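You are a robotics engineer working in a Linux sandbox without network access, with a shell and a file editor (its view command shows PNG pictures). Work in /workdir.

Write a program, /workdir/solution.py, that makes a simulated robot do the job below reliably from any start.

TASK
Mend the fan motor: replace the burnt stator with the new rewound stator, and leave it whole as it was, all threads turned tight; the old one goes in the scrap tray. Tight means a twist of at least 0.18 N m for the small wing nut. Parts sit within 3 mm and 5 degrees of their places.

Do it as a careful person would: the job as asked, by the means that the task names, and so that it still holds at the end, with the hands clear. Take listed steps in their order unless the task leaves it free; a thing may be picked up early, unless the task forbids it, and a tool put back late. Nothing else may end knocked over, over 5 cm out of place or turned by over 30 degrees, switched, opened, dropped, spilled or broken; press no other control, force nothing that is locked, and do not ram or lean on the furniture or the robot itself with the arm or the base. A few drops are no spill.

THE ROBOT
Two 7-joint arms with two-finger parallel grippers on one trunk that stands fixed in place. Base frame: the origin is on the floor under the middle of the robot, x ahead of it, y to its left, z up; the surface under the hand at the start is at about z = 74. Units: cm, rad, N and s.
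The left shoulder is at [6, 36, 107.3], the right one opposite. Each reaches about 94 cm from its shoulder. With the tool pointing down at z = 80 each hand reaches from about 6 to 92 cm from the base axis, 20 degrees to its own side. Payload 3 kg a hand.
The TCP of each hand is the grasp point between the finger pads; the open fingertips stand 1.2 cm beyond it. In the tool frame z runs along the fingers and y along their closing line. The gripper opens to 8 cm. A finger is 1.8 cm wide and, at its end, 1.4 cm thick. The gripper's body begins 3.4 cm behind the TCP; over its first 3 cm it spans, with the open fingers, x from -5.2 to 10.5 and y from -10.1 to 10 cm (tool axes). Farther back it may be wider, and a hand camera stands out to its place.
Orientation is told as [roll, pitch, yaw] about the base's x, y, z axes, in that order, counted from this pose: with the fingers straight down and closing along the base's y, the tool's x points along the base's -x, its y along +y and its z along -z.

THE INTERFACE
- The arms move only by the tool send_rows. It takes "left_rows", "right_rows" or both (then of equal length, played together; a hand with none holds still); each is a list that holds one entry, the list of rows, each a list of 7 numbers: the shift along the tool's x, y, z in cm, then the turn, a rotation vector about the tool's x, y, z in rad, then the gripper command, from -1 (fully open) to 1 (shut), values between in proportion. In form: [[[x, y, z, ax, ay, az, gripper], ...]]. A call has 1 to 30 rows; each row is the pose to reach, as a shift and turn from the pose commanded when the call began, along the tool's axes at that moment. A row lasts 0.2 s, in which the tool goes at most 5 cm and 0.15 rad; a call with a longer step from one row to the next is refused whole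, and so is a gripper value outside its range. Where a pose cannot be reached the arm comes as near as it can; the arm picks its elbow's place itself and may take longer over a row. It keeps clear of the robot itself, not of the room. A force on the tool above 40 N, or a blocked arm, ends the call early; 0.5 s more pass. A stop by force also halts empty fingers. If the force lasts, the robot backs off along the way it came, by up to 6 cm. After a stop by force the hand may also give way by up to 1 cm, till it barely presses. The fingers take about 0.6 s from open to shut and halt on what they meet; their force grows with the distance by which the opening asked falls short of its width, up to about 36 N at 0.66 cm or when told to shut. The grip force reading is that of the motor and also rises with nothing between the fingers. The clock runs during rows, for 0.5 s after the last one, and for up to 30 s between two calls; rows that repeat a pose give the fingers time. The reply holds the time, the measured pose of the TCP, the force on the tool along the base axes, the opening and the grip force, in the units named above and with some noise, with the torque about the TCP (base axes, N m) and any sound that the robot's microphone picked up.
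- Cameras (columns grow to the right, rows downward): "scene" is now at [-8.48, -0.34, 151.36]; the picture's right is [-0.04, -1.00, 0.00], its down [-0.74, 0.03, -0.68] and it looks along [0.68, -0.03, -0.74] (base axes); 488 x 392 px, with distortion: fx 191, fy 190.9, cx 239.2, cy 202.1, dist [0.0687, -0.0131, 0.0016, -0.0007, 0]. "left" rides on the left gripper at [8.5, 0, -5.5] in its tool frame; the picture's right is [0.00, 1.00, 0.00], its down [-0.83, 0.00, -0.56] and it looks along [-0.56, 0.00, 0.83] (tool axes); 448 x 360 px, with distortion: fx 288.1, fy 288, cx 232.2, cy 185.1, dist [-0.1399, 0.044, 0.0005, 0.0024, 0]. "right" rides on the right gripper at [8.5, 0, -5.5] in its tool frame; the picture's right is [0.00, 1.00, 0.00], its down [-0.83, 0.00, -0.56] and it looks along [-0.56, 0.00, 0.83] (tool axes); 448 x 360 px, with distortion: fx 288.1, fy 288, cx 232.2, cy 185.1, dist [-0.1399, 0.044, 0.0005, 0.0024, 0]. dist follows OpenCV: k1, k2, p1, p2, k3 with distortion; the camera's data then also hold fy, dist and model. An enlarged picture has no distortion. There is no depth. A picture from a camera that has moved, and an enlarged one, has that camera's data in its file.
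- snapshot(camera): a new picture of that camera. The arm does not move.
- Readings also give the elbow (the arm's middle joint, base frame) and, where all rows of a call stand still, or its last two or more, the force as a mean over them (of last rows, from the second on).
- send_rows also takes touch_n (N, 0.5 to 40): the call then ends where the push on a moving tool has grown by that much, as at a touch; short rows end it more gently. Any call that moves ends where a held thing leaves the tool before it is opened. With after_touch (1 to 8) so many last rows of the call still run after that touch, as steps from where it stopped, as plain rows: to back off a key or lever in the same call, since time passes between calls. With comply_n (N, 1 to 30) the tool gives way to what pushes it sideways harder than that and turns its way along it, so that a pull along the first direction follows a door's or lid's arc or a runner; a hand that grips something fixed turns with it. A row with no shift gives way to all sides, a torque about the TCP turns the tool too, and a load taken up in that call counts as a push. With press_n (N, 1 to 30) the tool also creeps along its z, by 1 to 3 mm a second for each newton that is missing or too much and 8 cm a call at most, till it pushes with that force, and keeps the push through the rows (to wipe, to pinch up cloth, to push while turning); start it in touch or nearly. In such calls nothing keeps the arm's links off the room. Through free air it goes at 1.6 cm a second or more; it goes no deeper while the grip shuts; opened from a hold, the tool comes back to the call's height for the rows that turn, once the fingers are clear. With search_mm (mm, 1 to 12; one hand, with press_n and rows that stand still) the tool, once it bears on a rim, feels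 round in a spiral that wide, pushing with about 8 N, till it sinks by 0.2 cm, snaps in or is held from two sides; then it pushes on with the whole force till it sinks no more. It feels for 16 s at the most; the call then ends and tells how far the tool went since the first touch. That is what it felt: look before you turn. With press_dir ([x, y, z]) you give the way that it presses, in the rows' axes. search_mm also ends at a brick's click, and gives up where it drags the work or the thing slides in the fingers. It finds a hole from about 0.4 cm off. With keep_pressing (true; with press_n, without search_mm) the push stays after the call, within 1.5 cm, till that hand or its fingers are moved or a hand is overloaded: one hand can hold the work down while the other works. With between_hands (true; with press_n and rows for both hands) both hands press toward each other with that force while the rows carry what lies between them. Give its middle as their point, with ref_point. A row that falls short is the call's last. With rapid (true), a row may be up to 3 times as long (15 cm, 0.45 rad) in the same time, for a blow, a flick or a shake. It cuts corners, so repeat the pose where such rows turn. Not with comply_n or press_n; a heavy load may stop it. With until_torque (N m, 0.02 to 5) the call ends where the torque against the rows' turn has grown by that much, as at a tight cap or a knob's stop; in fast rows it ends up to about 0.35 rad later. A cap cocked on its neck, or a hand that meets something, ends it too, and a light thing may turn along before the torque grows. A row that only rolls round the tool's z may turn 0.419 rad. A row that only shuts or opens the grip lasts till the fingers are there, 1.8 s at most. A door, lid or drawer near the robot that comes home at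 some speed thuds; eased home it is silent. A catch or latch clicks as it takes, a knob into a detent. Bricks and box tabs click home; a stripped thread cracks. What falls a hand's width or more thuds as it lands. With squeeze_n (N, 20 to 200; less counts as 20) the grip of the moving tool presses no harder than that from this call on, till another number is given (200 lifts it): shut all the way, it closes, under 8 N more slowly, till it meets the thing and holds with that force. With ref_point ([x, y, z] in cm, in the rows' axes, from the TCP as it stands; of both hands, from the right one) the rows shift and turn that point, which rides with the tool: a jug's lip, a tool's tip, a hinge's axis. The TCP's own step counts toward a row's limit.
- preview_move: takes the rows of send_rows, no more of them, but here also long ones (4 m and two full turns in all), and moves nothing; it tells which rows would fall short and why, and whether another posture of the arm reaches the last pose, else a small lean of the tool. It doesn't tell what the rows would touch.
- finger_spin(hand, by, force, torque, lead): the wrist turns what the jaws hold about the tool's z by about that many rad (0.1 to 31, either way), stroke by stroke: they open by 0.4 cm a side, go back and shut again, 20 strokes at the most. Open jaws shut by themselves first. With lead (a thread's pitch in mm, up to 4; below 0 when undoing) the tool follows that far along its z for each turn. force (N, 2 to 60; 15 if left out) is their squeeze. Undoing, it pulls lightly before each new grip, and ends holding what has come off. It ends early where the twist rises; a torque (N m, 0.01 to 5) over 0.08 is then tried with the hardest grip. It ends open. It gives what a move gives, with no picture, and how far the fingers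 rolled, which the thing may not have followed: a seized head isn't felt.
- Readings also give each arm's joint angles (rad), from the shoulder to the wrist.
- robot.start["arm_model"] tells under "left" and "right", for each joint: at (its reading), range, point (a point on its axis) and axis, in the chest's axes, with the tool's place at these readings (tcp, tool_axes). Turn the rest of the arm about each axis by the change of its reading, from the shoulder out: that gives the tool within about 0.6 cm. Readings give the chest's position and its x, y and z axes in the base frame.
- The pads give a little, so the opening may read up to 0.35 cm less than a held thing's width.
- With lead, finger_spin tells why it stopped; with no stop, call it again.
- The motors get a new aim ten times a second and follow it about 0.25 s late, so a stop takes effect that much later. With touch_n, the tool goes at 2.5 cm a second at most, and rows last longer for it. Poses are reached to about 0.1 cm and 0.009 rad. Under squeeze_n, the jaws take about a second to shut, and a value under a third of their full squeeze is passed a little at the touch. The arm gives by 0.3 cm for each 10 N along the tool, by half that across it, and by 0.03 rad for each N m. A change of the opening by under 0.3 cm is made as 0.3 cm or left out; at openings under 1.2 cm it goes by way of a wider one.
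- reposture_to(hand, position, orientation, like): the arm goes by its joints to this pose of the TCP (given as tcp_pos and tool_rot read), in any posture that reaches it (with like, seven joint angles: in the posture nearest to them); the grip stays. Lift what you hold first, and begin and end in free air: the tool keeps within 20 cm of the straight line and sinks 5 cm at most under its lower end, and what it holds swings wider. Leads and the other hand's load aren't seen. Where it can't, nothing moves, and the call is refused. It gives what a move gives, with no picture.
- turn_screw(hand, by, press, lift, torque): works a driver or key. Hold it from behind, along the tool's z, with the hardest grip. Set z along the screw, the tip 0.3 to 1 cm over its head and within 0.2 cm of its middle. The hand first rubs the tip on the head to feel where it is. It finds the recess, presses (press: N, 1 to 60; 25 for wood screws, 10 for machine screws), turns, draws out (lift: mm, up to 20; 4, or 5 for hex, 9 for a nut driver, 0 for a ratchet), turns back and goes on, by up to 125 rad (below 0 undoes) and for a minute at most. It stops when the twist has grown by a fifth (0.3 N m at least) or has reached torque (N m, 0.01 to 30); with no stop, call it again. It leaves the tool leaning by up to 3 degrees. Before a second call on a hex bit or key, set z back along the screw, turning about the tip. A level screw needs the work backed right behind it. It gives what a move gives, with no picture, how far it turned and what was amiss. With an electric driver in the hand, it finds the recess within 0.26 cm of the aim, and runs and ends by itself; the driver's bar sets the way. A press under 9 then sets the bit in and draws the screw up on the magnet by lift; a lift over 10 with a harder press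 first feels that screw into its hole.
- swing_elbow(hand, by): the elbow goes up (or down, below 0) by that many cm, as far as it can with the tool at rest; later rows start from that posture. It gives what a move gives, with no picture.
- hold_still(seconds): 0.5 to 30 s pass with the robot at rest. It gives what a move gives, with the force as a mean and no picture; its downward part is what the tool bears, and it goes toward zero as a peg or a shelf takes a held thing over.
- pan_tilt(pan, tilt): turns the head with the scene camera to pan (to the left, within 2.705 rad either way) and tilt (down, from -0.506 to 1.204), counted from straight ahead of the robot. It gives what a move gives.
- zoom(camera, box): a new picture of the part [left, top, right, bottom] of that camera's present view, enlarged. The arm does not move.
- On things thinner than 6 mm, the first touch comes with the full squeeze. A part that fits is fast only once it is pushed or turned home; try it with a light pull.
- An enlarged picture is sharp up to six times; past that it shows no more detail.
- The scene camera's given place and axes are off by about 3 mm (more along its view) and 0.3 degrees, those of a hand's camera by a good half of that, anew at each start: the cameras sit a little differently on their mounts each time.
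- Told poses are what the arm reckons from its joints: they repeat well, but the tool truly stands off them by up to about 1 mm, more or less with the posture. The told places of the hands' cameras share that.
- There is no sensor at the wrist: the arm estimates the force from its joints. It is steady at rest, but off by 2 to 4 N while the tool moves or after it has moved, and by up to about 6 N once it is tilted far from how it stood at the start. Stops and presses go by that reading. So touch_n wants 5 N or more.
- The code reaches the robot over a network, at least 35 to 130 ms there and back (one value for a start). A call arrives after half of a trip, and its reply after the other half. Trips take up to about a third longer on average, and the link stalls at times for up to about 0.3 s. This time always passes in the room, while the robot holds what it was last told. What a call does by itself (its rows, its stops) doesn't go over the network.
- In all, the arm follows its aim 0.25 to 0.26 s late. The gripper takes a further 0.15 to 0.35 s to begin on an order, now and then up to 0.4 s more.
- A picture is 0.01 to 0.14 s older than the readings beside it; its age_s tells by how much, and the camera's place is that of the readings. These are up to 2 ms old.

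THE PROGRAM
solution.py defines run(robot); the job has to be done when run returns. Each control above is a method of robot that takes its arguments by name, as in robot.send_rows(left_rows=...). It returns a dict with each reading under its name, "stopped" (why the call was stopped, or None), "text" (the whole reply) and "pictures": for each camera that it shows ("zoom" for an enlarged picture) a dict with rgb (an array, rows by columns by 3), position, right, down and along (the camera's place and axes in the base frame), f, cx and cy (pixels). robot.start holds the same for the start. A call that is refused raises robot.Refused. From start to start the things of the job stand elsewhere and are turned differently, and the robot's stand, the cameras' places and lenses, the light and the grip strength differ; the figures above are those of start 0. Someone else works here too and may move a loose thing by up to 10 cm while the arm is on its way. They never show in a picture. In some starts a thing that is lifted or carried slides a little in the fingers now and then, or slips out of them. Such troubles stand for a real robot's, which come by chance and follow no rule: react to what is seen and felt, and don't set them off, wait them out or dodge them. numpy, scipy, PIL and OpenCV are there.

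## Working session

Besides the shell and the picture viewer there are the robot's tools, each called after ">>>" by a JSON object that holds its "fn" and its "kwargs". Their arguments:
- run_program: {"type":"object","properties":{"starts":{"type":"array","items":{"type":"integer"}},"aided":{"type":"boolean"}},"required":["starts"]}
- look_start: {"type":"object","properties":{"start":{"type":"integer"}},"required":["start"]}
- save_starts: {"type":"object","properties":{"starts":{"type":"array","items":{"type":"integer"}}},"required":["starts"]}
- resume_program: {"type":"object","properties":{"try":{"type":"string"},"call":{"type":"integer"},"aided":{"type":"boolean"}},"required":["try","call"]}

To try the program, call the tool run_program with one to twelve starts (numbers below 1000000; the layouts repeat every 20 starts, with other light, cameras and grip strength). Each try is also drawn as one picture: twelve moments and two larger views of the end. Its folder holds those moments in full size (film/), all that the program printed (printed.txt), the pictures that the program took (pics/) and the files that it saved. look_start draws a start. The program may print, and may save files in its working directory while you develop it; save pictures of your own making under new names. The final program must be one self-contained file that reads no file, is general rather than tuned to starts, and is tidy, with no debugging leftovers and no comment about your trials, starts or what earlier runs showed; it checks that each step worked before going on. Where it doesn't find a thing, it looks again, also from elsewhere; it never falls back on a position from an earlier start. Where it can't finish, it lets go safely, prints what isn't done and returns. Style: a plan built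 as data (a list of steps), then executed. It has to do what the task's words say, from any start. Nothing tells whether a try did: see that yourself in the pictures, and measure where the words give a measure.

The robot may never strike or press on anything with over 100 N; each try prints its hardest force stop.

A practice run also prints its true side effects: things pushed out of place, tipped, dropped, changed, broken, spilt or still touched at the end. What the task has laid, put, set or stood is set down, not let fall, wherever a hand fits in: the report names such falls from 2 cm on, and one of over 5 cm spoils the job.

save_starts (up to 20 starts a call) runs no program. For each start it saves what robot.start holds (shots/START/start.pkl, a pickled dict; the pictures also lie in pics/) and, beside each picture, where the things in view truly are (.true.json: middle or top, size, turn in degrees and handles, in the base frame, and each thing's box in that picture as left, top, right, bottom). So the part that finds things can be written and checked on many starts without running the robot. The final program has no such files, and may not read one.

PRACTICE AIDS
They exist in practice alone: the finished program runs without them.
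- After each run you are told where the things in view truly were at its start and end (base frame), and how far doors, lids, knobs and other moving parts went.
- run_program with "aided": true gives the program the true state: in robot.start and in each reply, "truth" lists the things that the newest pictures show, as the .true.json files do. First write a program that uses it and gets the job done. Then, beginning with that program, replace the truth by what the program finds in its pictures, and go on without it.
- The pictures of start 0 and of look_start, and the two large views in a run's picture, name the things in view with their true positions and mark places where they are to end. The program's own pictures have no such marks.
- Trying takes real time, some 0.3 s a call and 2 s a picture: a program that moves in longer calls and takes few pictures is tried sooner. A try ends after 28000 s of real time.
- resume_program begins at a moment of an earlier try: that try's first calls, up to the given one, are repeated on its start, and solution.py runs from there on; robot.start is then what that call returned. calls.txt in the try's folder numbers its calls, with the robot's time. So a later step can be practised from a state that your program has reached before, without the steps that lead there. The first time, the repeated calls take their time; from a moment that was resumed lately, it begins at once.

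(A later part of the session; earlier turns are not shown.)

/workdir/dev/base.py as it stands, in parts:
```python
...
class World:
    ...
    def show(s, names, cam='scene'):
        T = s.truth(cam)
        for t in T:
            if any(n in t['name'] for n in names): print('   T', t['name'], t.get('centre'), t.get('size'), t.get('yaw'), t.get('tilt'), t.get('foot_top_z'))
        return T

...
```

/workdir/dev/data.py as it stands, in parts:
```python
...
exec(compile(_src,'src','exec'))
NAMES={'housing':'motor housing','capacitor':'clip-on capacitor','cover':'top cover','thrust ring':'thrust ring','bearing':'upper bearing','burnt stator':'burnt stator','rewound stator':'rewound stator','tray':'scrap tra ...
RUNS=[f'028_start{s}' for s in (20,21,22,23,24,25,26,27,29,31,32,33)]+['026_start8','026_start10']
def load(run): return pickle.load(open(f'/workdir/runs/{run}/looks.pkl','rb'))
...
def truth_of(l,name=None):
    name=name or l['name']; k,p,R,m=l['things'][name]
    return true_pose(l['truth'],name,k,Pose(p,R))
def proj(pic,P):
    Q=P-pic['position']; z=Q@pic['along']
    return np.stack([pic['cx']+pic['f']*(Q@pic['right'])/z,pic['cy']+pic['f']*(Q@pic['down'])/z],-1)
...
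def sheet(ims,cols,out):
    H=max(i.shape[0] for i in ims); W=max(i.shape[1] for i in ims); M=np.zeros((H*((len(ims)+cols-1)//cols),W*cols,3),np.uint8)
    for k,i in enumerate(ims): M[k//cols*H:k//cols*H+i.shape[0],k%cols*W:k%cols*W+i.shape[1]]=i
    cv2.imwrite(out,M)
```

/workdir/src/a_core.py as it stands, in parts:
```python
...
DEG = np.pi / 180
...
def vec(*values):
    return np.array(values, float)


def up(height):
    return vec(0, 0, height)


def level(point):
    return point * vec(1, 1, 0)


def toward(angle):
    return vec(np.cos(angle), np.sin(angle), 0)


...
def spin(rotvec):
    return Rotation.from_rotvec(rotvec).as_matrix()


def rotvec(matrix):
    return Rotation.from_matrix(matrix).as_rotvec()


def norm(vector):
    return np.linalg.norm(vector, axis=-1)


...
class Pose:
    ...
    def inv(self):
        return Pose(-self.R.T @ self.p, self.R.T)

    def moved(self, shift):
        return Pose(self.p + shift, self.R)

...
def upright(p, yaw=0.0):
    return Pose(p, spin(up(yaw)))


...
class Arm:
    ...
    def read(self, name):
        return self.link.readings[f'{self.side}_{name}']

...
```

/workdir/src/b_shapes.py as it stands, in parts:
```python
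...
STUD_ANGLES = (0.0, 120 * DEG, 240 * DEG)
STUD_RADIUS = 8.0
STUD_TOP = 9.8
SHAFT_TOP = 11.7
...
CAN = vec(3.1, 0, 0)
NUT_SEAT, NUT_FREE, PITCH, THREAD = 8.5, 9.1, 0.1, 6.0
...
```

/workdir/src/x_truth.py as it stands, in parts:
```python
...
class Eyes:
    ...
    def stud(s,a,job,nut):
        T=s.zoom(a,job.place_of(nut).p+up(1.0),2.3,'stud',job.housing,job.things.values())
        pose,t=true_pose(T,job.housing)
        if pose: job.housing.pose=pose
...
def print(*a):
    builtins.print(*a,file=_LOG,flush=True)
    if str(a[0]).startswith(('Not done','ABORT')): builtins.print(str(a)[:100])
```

View /tmp/a.png

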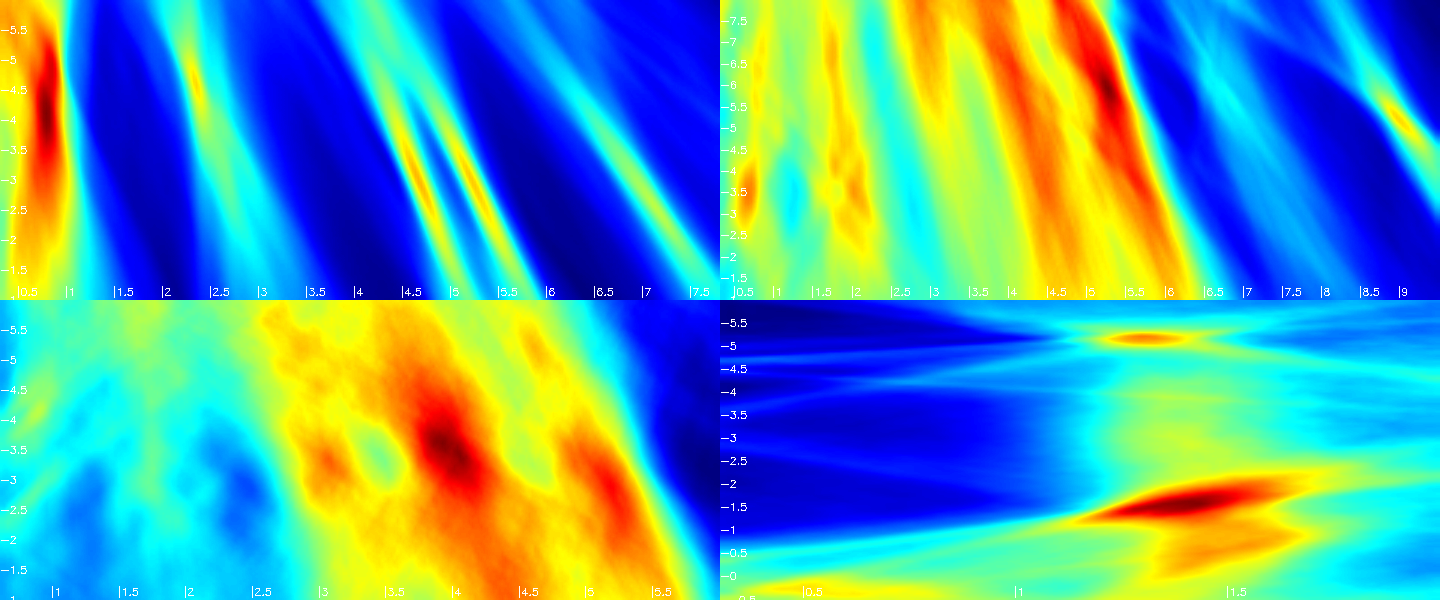

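```bash
cd /workdir && cat > src/c_vision.py <<'EOF'
# ---------------------------------------------------------------- outlines

def circle(radius, height, side=0, at=(0, 0), count=48):
    """Samples of an edge: point, direction, and the brighter side (1 the left or inner, -1 the other, 0 either)."""
    turns = np.arange(count) * 2 * np.pi / count
    return np.array([(*(vec(*at, height) + radius * toward(a)), *toward(a + np.pi / 2), side) for a in turns])


def lines(corners, spacing, side=0):
    samples = []
    for a, b in zip(np.array(corners, float), np.array(corners[1:], float)):
        count = max(round(norm(b - a) / spacing), 1)
        samples += [(*(a + (b - a) * (k + 0.5) / count), *((b - a) / norm(b - a)), side) for k in range(count)]
    return np.array(samples)


def turned(edges, angle):
    turn = spin(up(angle)).T
    return np.hstack([edges[:, :3] @ turn, edges[:, 3:6] @ turn, edges[:, 6:]])


class Outline:
    """What a thing shows: fixed edges, the flanks of rods, and solids that hide what lies behind them.

    Rods and solids are upright cylinders (x, y, radius, bottom, top). Detail is in pixels per cm.
    """

    def __init__(self, detail, edges, solids=(), rods=(), period=0.0):
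        self.detail, self.edges, self.rods, self.period = detail, np.vstack(edges), rods, period
        self.solids = np.array([*solids, *rods], float).reshape(-1, 5)
        self.middle = self.edges[:, :3].mean(0)
        self.extent = norm(self.edges[:, :3] - self.middle).max()

    def seen_from(self, eye):
        edges = [self.edges]
        for x, y, radius, bottom, top in self.rods:
            sight = level(eye - vec(x, y, 0))
            for way in (-1, 1) if norm(sight) > 1.5 * radius else ():
                foot = vec(x, y, 0) + radius * toward(np.arctan2(sight[1], sight[0]) + way * np.arccos(radius / norm(sight)))
                edges.append(lines([foot + up(bottom), foot + up(top)], (top - bottom) / 14))
        return np.vstack(edges)


def hidden(points, eye, solids):
    """Which of the points lie behind one of the solids."""
    ray, start = (eye - points)[:, None], points[:, None, :2] - solids[:, :2]
    rise = np.where(abs(ray[..., 2]) < 1e-6, 1e-6, ray[..., 2])
    ends = np.clip([(solids[:, k] + skin - points[:, 2:]) / rise for k, skin in ((3, 0.03), (4, -0.03))], 0, 1)
    low, high = ends.min(0), ends.max(0)
    nearest = np.clip(-(start * ray[..., :2]).sum(-1) / ((ray[..., :2] ** 2).sum(-1) + 1e-9), low, high)
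    return ((high > low) & (norm(start + nearest[..., None] * ray[..., :2]) < solids[:, 2] - 0.025)).any(1)


def finger_solids(width):
    parts = [(-0.3, 0.72, 0.72, -1, 1.1), (0.3, 0.72, 0.72, -1, 1.1), (0, 1.3, 1.1, -2.2, -0.6), (0, 2.0, 1.3, -5, -2)]
    return np.array([(x, way * (y + width / 2), *rest) for x, y, *rest in parts for way in (-1, 1)])


WING = [(0.66, 0.3), (1.0, 0.45), (1.64, 1.08), (1.69, 1.45), (1.55, 1.76), (1.12, 1.78), (0.56, 0.85)]
LUG = [(7.05, -1.15, 3.3), (8.6, -0.88, 3.3), (9.0, -0.42, 3.3), (9.0, 0.42, 3.3), (8.6, 0.88, 3.3), (7.05, 1.15, 3.3)]
PAD = [(0.88, 4.95, 0.9), (0.88, 4.95, -0.55), (0.88, 4.82, -0.57), (0.88, 4.15, -1.3), (-0.88, 4.15, -1.3)]
STUDS = [(*(STUD_RADIUS * toward(angle))[:2], 0.29, 5.4, STUD_TOP - 0.15) for angle in STUD_ANGLES]
RIM = [(8 * x - 0.9 * dx, 8.5 * y - 0.9 * dy, 3.0) for x, y, dx, dy in
       ((1, -1, 0, -1), (1, 1, 0, 1), (1, 1, 1, 0), (-1, 1, -1, 0), (-1, 1, 0, 1), (-1, -1, 0, -1), (-1, -1, -1, 0), (1, -1, 1, 0))]

OUTLINES = {
    'housing': Outline(7, [circle(8.97, 5.25, count=64), circle(5.28, 5.95, -1, count=64), *[circle(0.2, STUD_TOP, 0, stud[:2], 8) for stud in STUDS]],
                       [(0, 0, 8.9, 1, 5.2)], STUDS, 120 * DEG),
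    'stator': Outline(8, [circle(0.49, SHAFT_TOP, -1, count=32), circle(0.745, 11.58, count=32),
                          *[circle(0.35, 3.45, -1, 1.9 * toward(a * DEG)[:2], 14) for a in range(30, 360, 60)]],
                      [(0, 0, 5.1, 1.5, 3.4), (0, 0, 0.9, 3.4, 4.2)], [(0, 0, 0.745, 4.3, 11.55)], 60 * DEG),
    'bearing': Outline(18, [circle(1.46, 1.1, -1), circle(1.04, 1.1, 1), circle(0.8, 1.1, count=24), circle(1.73, 1.05)], [(0, 0, 1.72, 0, 1.05)]),
    'ring': Outline(18, [circle(1.5, 0.68, count=64), circle(0.8, 0.7)], [(0, 0, 1.48, 0, 0.68)]),
    'cover': Outline(8, [circle(4.66, 3.02, 1, count=64), circle(5.23, 3.0, -1, count=64), circle(7.14, 2.55), circle(0.78, 5.0, -1, count=24),
                         *[turned(np.vstack([lines(LUG, 0.25), circle(0.38, 3.3, 0, (8, 0), 12)]), angle) for angle in STUD_ANGLES]],
                     [(0, 0, 7.0, 0, 2.5), (0, 0, 2.25, 2.5, 4.95), *[(*stud[:2], 0.95, 2.7, 3.3) for stud in STUDS]], period=120 * DEG),
    'capacitor': Outline(14, [circle(1.2, 1.3, count=32), circle(0.78, 1.3, count=24), circle(1.2, 0, count=32),
                              circle(1.43, 1.58, 1, CAN[:2]), circle(1.32, 5.2, 0, CAN[:2])],
                         [(*CAN[:2], 1.42, 0, 1.55)], [(0, 0, 1.2, 0, 1.3), (*CAN[:2], 1.38, 1.6, 5.15)], 360 * DEG),
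    'nut': Outline(22, [circle(0.64, 0.8, count=32), circle(0.34, 0.8, count=20), circle(0.66, 0, count=24),
                        *[lines([(way * x, y, z) for x, z in WING], 0.12) for way in (-1, 1) for y in (-0.15, 0.15)]],
                   [(0, 0, 0.66, 0, 0.8), *[(way * x, 0, 0.15, np.interp(x, (0.7, 1, 1.6), (0.35, 0.55, 1.15)), min(1.6 * x - 0.2, 1.72))
                                            for way in (-1, 1) for x in np.arange(0.7, 1.6, 0.11)]], period=180 * DEG),
    'stud': Outline(30, [circle(0.2, STUD_TOP - NUT_SEAT, count=24), circle(0.38, 0, -1, count=24)], rods=[(0, 0, 0.29, 0.05, 1.15)]),
    'tray': Outline(4, [lines(RIM + RIM[:1], 0.5)], period=180 * DEG),
    'fingers': Outline(20, [lines([(x, way * y, z) for x, y, z in PAD], 0.06, -way) for way in (-1, 1)]),
}


# ---------------------------------------------------------------- pictures

class View:
    """A picture without distortion, with its camera and with the solids that may stand in the way."""

    def __init__(self, picture, shift=0.0, screens=()):
        self.pose = Pose(picture['position'] + shift, np.array([picture['right'], picture['down'], picture['along']]).T)
        self.f, self.centre = picture['f'], vec(picture['cx'], picture['cy'])
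        self.rgb = cv2.GaussianBlur(picture['rgb'].astype(np.float32), (0, 0), 0.8)
        self.size, self.screens = vec(*self.rgb.shape[1::-1]), screens

    def project(self, points):
        local = self.pose.inv() @ points
        return self.centre + self.f * local[..., :2] / np.maximum(local[..., 2:], 0.1)

    def ground(self, pixels, height):
        """The points at that height which these pixels show."""
        rays = np.insert((pixels - self.centre) / self.f, 2, 1.0, axis=-1) @ self.pose.R.T
        return self.pose.p + rays * (height - self.pose.p[2]) / np.minimum(rays[..., 2:], -0.01)

    def scale(self, point):
        return self.f / (self.pose.inv() @ point)[2]

    def edges(self, outline, pose):
        """The outline's visible samples: their points, pixels, normals in the picture, and brighter sides."""
        edges = outline.seen_from(pose.inv() @ self.pose.p)
        points = pose @ edges[:, :3]
        pixels = self.project(points)
        along = self.project(points + 0.01 * edges[:, 3:6] @ pose.R.T) - pixels
        seen = (pixels > 3).all(1) & (pixels < self.size - 4).all(1)
        for place, solids in [(pose, outline.solids), *self.screens]:
            seen[seen] = ~hidden(place.inv() @ points[seen], place.inv() @ self.pose.p, solids)
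        normals = along[:, ::-1] * (1, -1) / (norm(along)[:, None] + 1e-9)
        return points[seen], pixels[seen], normals[seen], edges[seen, 6]

    def edge_offsets(self, pixels, normals, sides, reach):
        """How far along each normal the likeliest edge lies, and how clear it is."""
        steps = np.arange(-2 * np.ceil(reach) - 2, 2 * np.ceil(reach) + 3) / 2
        profile = 0
        for aside in (-1.5, 0, 1.5):
            track = (pixels + aside * normals[:, ::-1] * (-1, 1))[:, None] + steps[:, None] * normals[:, None]
            profile = profile + cv2.remap(self.rgb, track.astype(np.float32), None, cv2.INTER_LINEAR, borderMode=cv2.BORDER_REPLICATE)
        slope = (profile[:, 2:] - profile[:, :-2]) / (profile.mean((1, 2), keepdims=True) + 45)
        slope = np.sqrt((slope ** 2).mean(2)) * (slope.mean(2) * sides[:, None] >= 0)
        before, middle, after, steps = slope[:, :-2], slope[:, 1:-1], slope[:, 2:], steps[2:-2]
        clear = (middle >= np.maximum(before, after)) * middle / (middle + 0.03)
        peak = np.arange(len(pixels)), np.argmax(clear * np.exp(-0.5 * (steps / reach) ** 2), 1)
        rest = (after - before)[peak] / np.maximum((2 * middle - before - after)[peak], 1e-6)
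        return steps[peak[1]] + np.clip(rest, -1, 1) / 4, clear[peak]


class Matcher:
    """Rates poses of an outline by how well its edges run along those of a scaled-down view."""

    def __init__(self, view, outline, point, reach):
        self.view, self.outline = view, outline
        self.zoom = min(outline.detail / view.scale(point), 1.0)
        self.reach = int(reach * view.scale(point) * self.zoom) + 2
        small = np.log(cv2.resize(view.rgb, None, fx=self.zoom, fy=self.zoom, interpolation=cv2.INTER_AREA) + 12)
        dx, dy = (cv2.Sobel(small, -1, *order) / 8 for order in ((1, 0), (0, 1)))
        power = (dx ** 2 + dy ** 2).mean(2) + 0.02 ** 2
        field = [dx.mean(2) / np.sqrt(power), dy.mean(2) / np.sqrt(power), (dx ** 2 - dy ** 2).mean(2) / power, 2 * (dx * dy).mean(2) / power]
        self.field = np.pad(np.stack(field, -1), [(self.reach + 1,) * 2] * 2 + [(0, 0)])

    def slide(self, pose, reach=None):
        """The best score within reach (in pixels) of the pose, and the pose shifted level to where it is found."""
        reach = self.reach if reach is None else min(reach, self.reach)
        points, pixels, normals, sides = self.view.edges(self.outline, pose)
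        if len(points) < 20:
            return 0.0, pose
        (x, y), half = normals.T, 1 - abs(sides) / 2
        weights = np.stack([sides * x / 2, sides * y / 2, half * (x * x - y * y), half * 2 * x * y], 1).astype(np.float32)
        u, v = np.round((pixels + 0.5) * self.zoom - 0.5).astype(int).T + self.reach + 1 - reach
        windows = np.lib.stride_tricks.sliding_window_view(self.field, (2 * reach + 1,) * 2, (0, 1))
        scores = np.tensordot(weights, windows[v, u], 2) / (len(points) + 15)
        shift = vec(*np.unravel_index(scores.argmax(), scores.shape)[::-1]) - reach
        middle = points.mean(0)
        return float(scores.max()), pose.moved(self.view.ground(self.view.project(middle) + shift / self.zoom, middle[2]) - middle)


class Spread:
    """How far a thing may be from where it is expected: sideways, in height, in tilt and in yaw."""

    def __init__(self, aside, height, tilt, yaw):
        self.aside, self.height, self.tilt, self.yaw = aside, height, tilt * DEG, yaw * DEG


def nudged(pose, change, pivot):
    turn = spin(change[3:])
    return Pose(pivot + change[:3] + turn @ (pose.p - pivot), turn @ pose.R)


def steps_over(limit, step):
    return np.arange(-(limit // step), limit // step + 1) * step


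def rough_fit(matcher, guess, spread):
    """Tries the yaws, heights and tilts within the spread, each at every shift."""
    outline = matcher.outline
    pivot, step = guess @ outline.middle, 2.5 / outline.detail / outline.extent
    sight = matcher.view.pose.p - pivot
    yaws = steps_over(min(spread.yaw, outline.period / 2), step)
    heights = steps_over(spread.height, 0.8 * step * sight[2])
    tilts = steps_over(spread.tilt, 2.5 / outline.detail / max(np.ptp(outline.edges[:, 2]) / 2, outline.extent / 2))
    score, pose = max((matcher.slide(nudged(guess, vec(*(height * sight / sight[2]), *(yaw * guess.R[:, 2])), pivot))
                       for yaw in yaws for height in heights), key=first)
    for changes in ([vec(0, 0, 0, x, y, 0) for x in tilts for y in tilts], [vec(0, 0, 0, *(yaw * pose.R[:, 2])) for yaw in yaws]):
        if len(tilts) > 1:
            score, pose = max((matcher.slide(nudged(pose, change, pose @ outline.middle), 8) for change in changes), key=first)
    return score, pose


def fine_fit(views, outline, pose, guess, spread):
    """Draws the outline onto the nearest edges of the views, held to the guess as far as the spread says."""
    doubt = vec(spread.aside, spread.aside, spread.height, spread.tilt, spread.tilt, max(spread.yaw, 0.01)) / 2
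    for share in (2.5, 1.8, 1.2, 0.8, 0.6, 0.6):
        pivot, rows = pose @ outline.middle, []
        for view in views:
            points, pixels, normals, sides = view.edges(outline, pose)
            if len(points) >= 20:
                reach = max(share * view.scale(pivot) / outline.detail, 1.5)
                offsets, clear = view.edge_offsets(pixels, normals, sides, reach)
                pull = np.insert(normals, 2, -(normals * (pixels - view.centre)).sum(1) / view.f, axis=1) @ view.pose.R.T
                pull *= view.f / (view.pose.inv() @ points)[:, 2:]
                weight = clear * 25 / len(points) / max(0.012 * view.scale(pivot), 0.4) ** 2
                rows.append(np.column_stack([pull, np.cross(points - pivot, pull), offsets, weight, 0 * weight + reach / 3]))
        if not rows:
            break
        slopes, (offsets, weight, width) = np.vstack(rows)[:, :6], np.vstack(rows)[:, 6:].T
        away, change = vec(*(pivot - guess @ outline.middle), *rotvec(pose.R @ guess.R.T)), np.zeros(6)
        for _ in range(5):
            trust = weight / (1 + ((offsets - slopes @ change) / width) ** 2)
            change = np.linalg.solve(slopes.T * trust @ slopes + np.diag(doubt ** -2), slopes.T * trust @ offsets - away / doubt ** 2)
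        pose = nudged(pose, change, pivot)
    return pose


def locate(views, outline, guess, spread):
    """The pose near the guess that fits the views best, and its score between 0 and 1."""
    matcher = Matcher(views[0], outline, guess @ outline.middle, spread.aside)
    pose = fine_fit(views, outline, rough_fit(matcher, guess, spread)[1], guess, spread)
    return matcher.slide(pose, 0)[0], pose


EOF
cat >> dev/data.py <<'EOF'
def screens_of(l,name):
    S=[(Pose(l['p'],l['R']),finger_solids(l['width']))]
    for n,(k,p,R,m) in l['things'].items():
        if n!=name and k in OUTLINES and len(OUTLINES[k].solids): S.append((Pose(p,R),OUTLINES[k].solids))
    return S
def overlay(view,outline,pose,label='',sc=1.0,gain=1.3,col=(0,255,0)):
    im=cv2.resize(np.clip(view.rgb[...,::-1]*gain,0,255).astype(np.uint8),None,fx=sc,fy=sc,interpolation=cv2.INTER_CUBIC if sc>1 else cv2.INTER_AREA).copy()
    if pose is not None:
        for u,v in view.edges(outline,pose)[1]: cv2.circle(im,(int(((u+.5)*sc-.5)*8),int(((v+.5)*sc-.5)*8)),7,col,-1,cv2.LINE_AA,3)
    cv2.putText(im,label,(3,14),0,0.45,(0,255,255),1); return im
EOF
cat > /tmp/t3.py <<'EOF'
exec(open('/workdir/dev/data.py').read())
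import time
L=load('026_start8')['looks']; ims=[]
for i in (8,9,12,15,17,19,31,34,39,105,106,108,113,117,121,153):
    l=L[i]; name=l['name']; kind=l['things'][name][0]; P,t=truth_of(l); sp=Spread(0.8,0.3,4,20)
    if l['tag']=='stud': kind='stud'; P=P@upright(8*toward(120*DEG)+up(8.5))
    v=View(l['pic'],0,screens_of(l,name)); t0=time.time(); s,Q=locate([v],OUTLINES[kind],P,sp)
    print(i,name,round(s,2),np.round(Q.p-P.p,2),np.round(rotvec(Q.R@P.R.T)/DEG,1),round(time.time()-t0,2))
    ims.append(overlay(v,OUTLINES[kind],Q,f'{i} {s:.2f}',0.85))
sheet(ims,4,'/tmp/a.png')
EOF
python3 /tmp/t3.py
```

```text
8 capacitor 0.63 [-0.27  0.01 -0.23] [-0.1  0.3  1.2] 0.14
9 capacitor 0.63 [-0.11  0.12  0.09] [ 3.2 -2.9  1.1] 0.23
12 second nut 0.55 [-0.09  0.15  0.11] [-0.2 -0.4 -0.4] 0.04
15 third nut 0.41 [0.19 0.13 0.05] [-0.2 -0.3  0. ] 0.05
17 third nut 0.56 [0.09 0.3  0.06] [-1.3  0.  -1.8] 0.04
19 third nut 0.6 [0.03 0.19 0.09] [-0.9  0.6  0.5] 0.04
31 cover 0.81 [0.07 0.06 0.04] [ 0.1  0.4 -0.3] 0.11
34 thrust ring 0.62 [-0.04 -0.24 -0.01] [-0.1  0.6  0. ] 0.01
39 bearing 0.72 [ 0.01 -0.04  0.03] [ 1.2 -0.3 -0. ] 0.02
105 tray 0.81 [ 0.07  0.11 -0.28] [-0.   0.4  0.2] 0.03
106 burnt stator 0.78 [-0.19 -0.07  0.08] [-1.   1.8 -0.3] 0.04
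108 burnt stator 0.45 [-0.07  0.04 -0.18] [-0.2  0.4  0.4] 0.04
113 housing 0.73 [-0.15 -0.04  0.06] [-0.1  0.5 -0.5] 0.07
117 rewound stator 0.7 [-0.58  0.22  0.  ] [ 1.4  2.9 -0. ] 0.04
121 housing 0.71 [-0.04  0.03  0.12] [-0.1  0.1 -0.1] 0.07
153 housing 0.61 [-0.15  0.19  0.09] [0.2 0.2 0. ] 0.02
```

View /tmp/a.png

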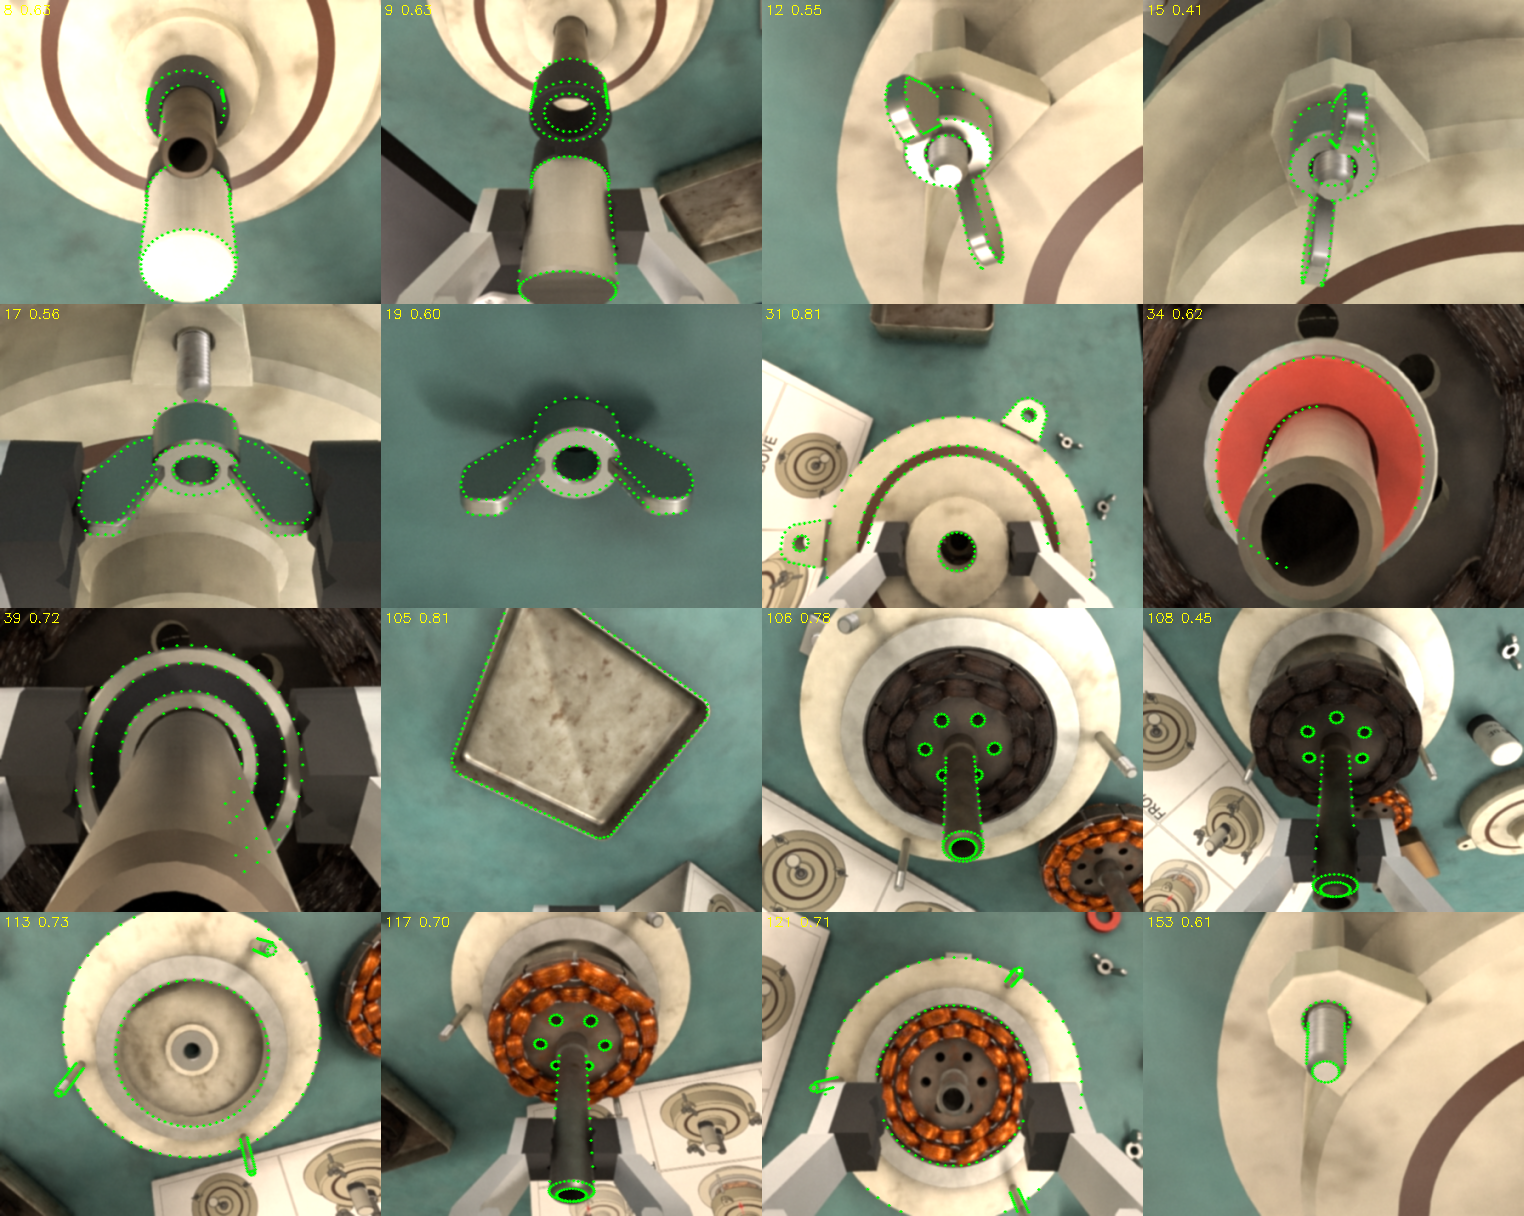

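```bash
cd /workdir && cat > /tmp/t1.py <<'EOF'
exec(open('/workdir/dev/data.py').read())
for r in RUNS[:5]:
  L=load(r)['looks']
  for h in('left','right'):
    M=np.array([[*(Pose(l['p'],l['R']).inv()@l['pic']['position']),*(l['R'].T@l['pic']['along'])*57.3] for l in L if l.get('hand')==h]); print(r,h,len(M),np.round(M.mean(0),2),np.round(M.std(0),3))
EOF
python3 /tmp/t1.py
python3 - <<'EOF'
p='/workdir/src/c_vision.py'; s=open(p).read()
a=s.index('WING = '); b=s.index('# ---------------------------------------------------------------- pictures')
s=s[:a]+'''WING = [(0.6601, 0.3001), (1.0001, 0.4501), (1.6401, 1.0801), (1.6901, 1.4501), (1.5501, 1.7601), (1.1201, 1.7801), (0.5601, 0.8501)]
LUG = [(7.05, 1.1502), (8.6002, 0.8802), (9.0002, 0.4202)]
PAD = [(0.88, 4.9503, 0.9), (0.88, 4.9503, -0.5503), (0.88, 4.8203, -0.5703), (0.88, 4.1503, -1.3003), (-0.88, 4.1503, -1.3013)]
STUDS = [(*(STUD_RADIUS * toward(angle))[:2], 0.2904, 5.4, STUD_TOP - 0.15) for angle in STUD_ANGLES]
RIM = [(8.0005 * x - 0.9 * dx, 8.5005 * y - 0.9 * dy, 3.0) for x, y, dx, dy in
       ((1, -1, 0, -1), (1, 1, 0, 1), (1, 1, 1, 0), (-1, 1, -1, 0), (-1, 1, 0, 1), (-1, -1, 0, -1), (-1, -1, -1, 0), (1, -1, 1, 0))]
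EAR = np.vstack([lines([(x, y, 3.3002) for x, y in LUG + [(x, -y) for x, y in LUG[::-1]]], 0.25), circle(0.3802, 3.3002, 0, (STUD_RADIUS, 0), 12)])

OUTLINES = {
    'housing': Outline(7, [circle(8.9704, 5.2504, count=64), circle(5.2804, 5.9504, -1, count=64), *[circle(0.2004, 9.8004, 0, stud[:2], 8) for stud in STUDS]],
                       [(0, 0, 8.9, 1, 5.2)], STUDS, 120 * DEG),
    'stator': Outline(8, [circle(0.4906, 11.7006, -1, count=32), circle(0.7456, 11.5806, count=32),
                          *[circle(0.3506, 3.4506, -1, 1.9006 * toward(a * DEG)[:2], 14) for a in range(30, 360, 60)]],
                      [(0, 0, 5.1, 1.5, 3.3), (0, 0, 0.9, 3.3, 4.2)], [(0, 0, 0.7466, 4.3, 11.55)], 60 * DEG),
    'bearing': Outline(18, [circle(1.4607, 1.1007, -1), circle(1.0407, 1.1017, 1), circle(0.8007, 1.1027, count=24), circle(1.7307, 1.0507)], [(0, 0, 1.72, 0, 1.0)]),
    'ring': Outline(18, [circle(1.5008, 0.6808, count=64), circle(0.8008, 0.7008)], [(0, 0, 1.48, 0, 0.65)]),
    'cover': Outline(8, [circle(4.6602, 3.0202, 1, count=64), circle(5.2302, 3.0002, -1, count=64), circle(7.1402, 2.5502), circle(0.7802, 5.0002, -1, count=24),
                         *[turned(EAR, angle) for angle in STUD_ANGLES]],
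                     [(0, 0, 7.0, 0, 2.4), (0, 0, 2.25, 2.4, 4.85), *[(*stud[:2], 0.95, 2.7, 3.25) for stud in STUDS]], period=120 * DEG),
    'capacitor': Outline(14, [circle(1.2009, 1.3009, count=32), circle(0.7809, 1.3019, count=24), circle(1.2019, 0.0009, count=32),
                              circle(1.4309, 1.5809, 1, (3.1009, 0)), circle(1.3209, 5.2009, 0, (3.1009, 0))],
                         [(3.1, 0, 1.4, 0, 1.5)], [(0, 0, 1.2029, 0.05, 1.25), (3.1009, 0, 1.3809, 1.65, 5.1)], 360 * DEG),
    'nut': Outline(22, [circle(0.6401, 0.8001, count=32), circle(0.3401, 0.8011, count=20), circle(0.6611, 0.0001, count=24),
                        *[lines([(way * x, y, z) for x, z in WING], 0.12) for way in (-1, 1) for y in (-0.1501, 0.1501)]],
                   [(0, 0, 0.65, 0.05, 0.77), *[(way * x, 0, 0.14, np.interp(x, (0.7, 1, 1.6), (0.35, 0.55, 1.15)), min(1.6 * x - 0.2, 1.72))
                                                for way in (-1, 1) for x in np.arange(0.7, 1.6, 0.11)]], period=180 * DEG),
    'stud': Outline(30, [circle(0.2014, 1.3014, count=24), circle(0.3814, 0.0014, -1, count=24)], rods=[(0, 0, 0.2914, 0.05, 1.15)]),
    'tray': Outline(4, [lines(RIM + RIM[:1], 0.5)], period=180 * DEG),
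    'fingers': Outline(20, [lines([(x, way * y, z) for x, y, z in PAD], 0.06, -way) for way in (-1, 1)]),
}


'''+s[b:]
open(p,'w').write(s)
EOF
cat > /tmp/t3.py <<'EOF'
exec(open('/workdir/dev/data.py').read())
ims=[]
for r in RUNS[:2]:
  L=load(r)['looks']
  for k in (0,2):
    T=Pose(L[k]['p'],L[k]['R']); V=[View(L[k+j]['pic']) for j in (0,1)]
    s,Q=locate(V,OUTLINES['fingers'],T,Spread(0.5,0.4,0.01,0)); print(round(s,2),np.round((T.inv()@Q).p,2))
    ims+=[overlay(v,OUTLINES['fingers'],Q,f'{s:.2f}',0.85) for v in V]
sheet(ims,4,'/tmp/a.png')
EOF
python3 /tmp/t3.py
```

```text
028_start20 left 81 [ 8.510e+00 -0.000e+00 -5.510e+00 -3.221e+01  1.000e-02  4.739e+01] [0.058 0.038 0.032 0.037 0.043 0.025]
028_start20 right 58 [ 8.470e+00  3.000e-02 -5.490e+00 -3.223e+01  1.000e-02  4.738e+01] [0.046 0.054 0.04  0.038 0.037 0.026]
028_start21 left 100 [ 8.490e+00 -0.000e+00 -5.490e+00 -3.222e+01 -2.000e-02  4.738e+01] [0.034 0.054 0.019 0.036 0.045 0.025]
028_start21 right 40 [ 8.480e+00 -2.000e-02 -5.500e+00 -3.222e+01 -3.000e-02  4.738e+01] [0.035 0.051 0.02  0.032 0.052 0.021]
028_start22 left 97 [ 8.510e+00 -1.000e-02 -5.480e+00 -3.221e+01  1.000e-02  4.739e+01] [0.04  0.036 0.023 0.035 0.046 0.024]
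028_start22 right 41 [ 8.53e+00 -1.00e-02 -5.51e+00 -3.22e+01  1.00e-02  4.74e+01] [0.041 0.041 0.022 0.04  0.05  0.027]
028_start23 left 83 [ 8.500e+00  1.000e-02 -5.520e+00 -3.223e+01 -1.000e-02  4.738e+01] [0.067 0.043 0.047 0.079 0.107 0.054]
028_start23 right 56 [ 8.470e+00  5.000e-02 -5.480e+00 -3.226e+01  1.000e-02  4.736e+01] [0.062 0.05  0.034 0.055 0.07  0.037]
028_start24 left 68 [ 8.490e+00 -2.000e-02 -5.470e+00 -3.223e+01  0.000e+00  4.737e+01] [0.063 0.044 0.036 0.062 0.12  0.043]
028_start24 right 42 [ 8.490e+00 -5.000e-02 -5.530e+00 -3.226e+01  4.000e-02  4.736e+01] [0.081 0.036 0.034 0.041 0.075 0.028]
0.04 [0.7  0.03 0.15]
0.21 [-0.36 -0.62  0.07]
0.06 [-0.74 -0.36  0.36]
0.23 [ 0.15 -0.38 -0.23]
```

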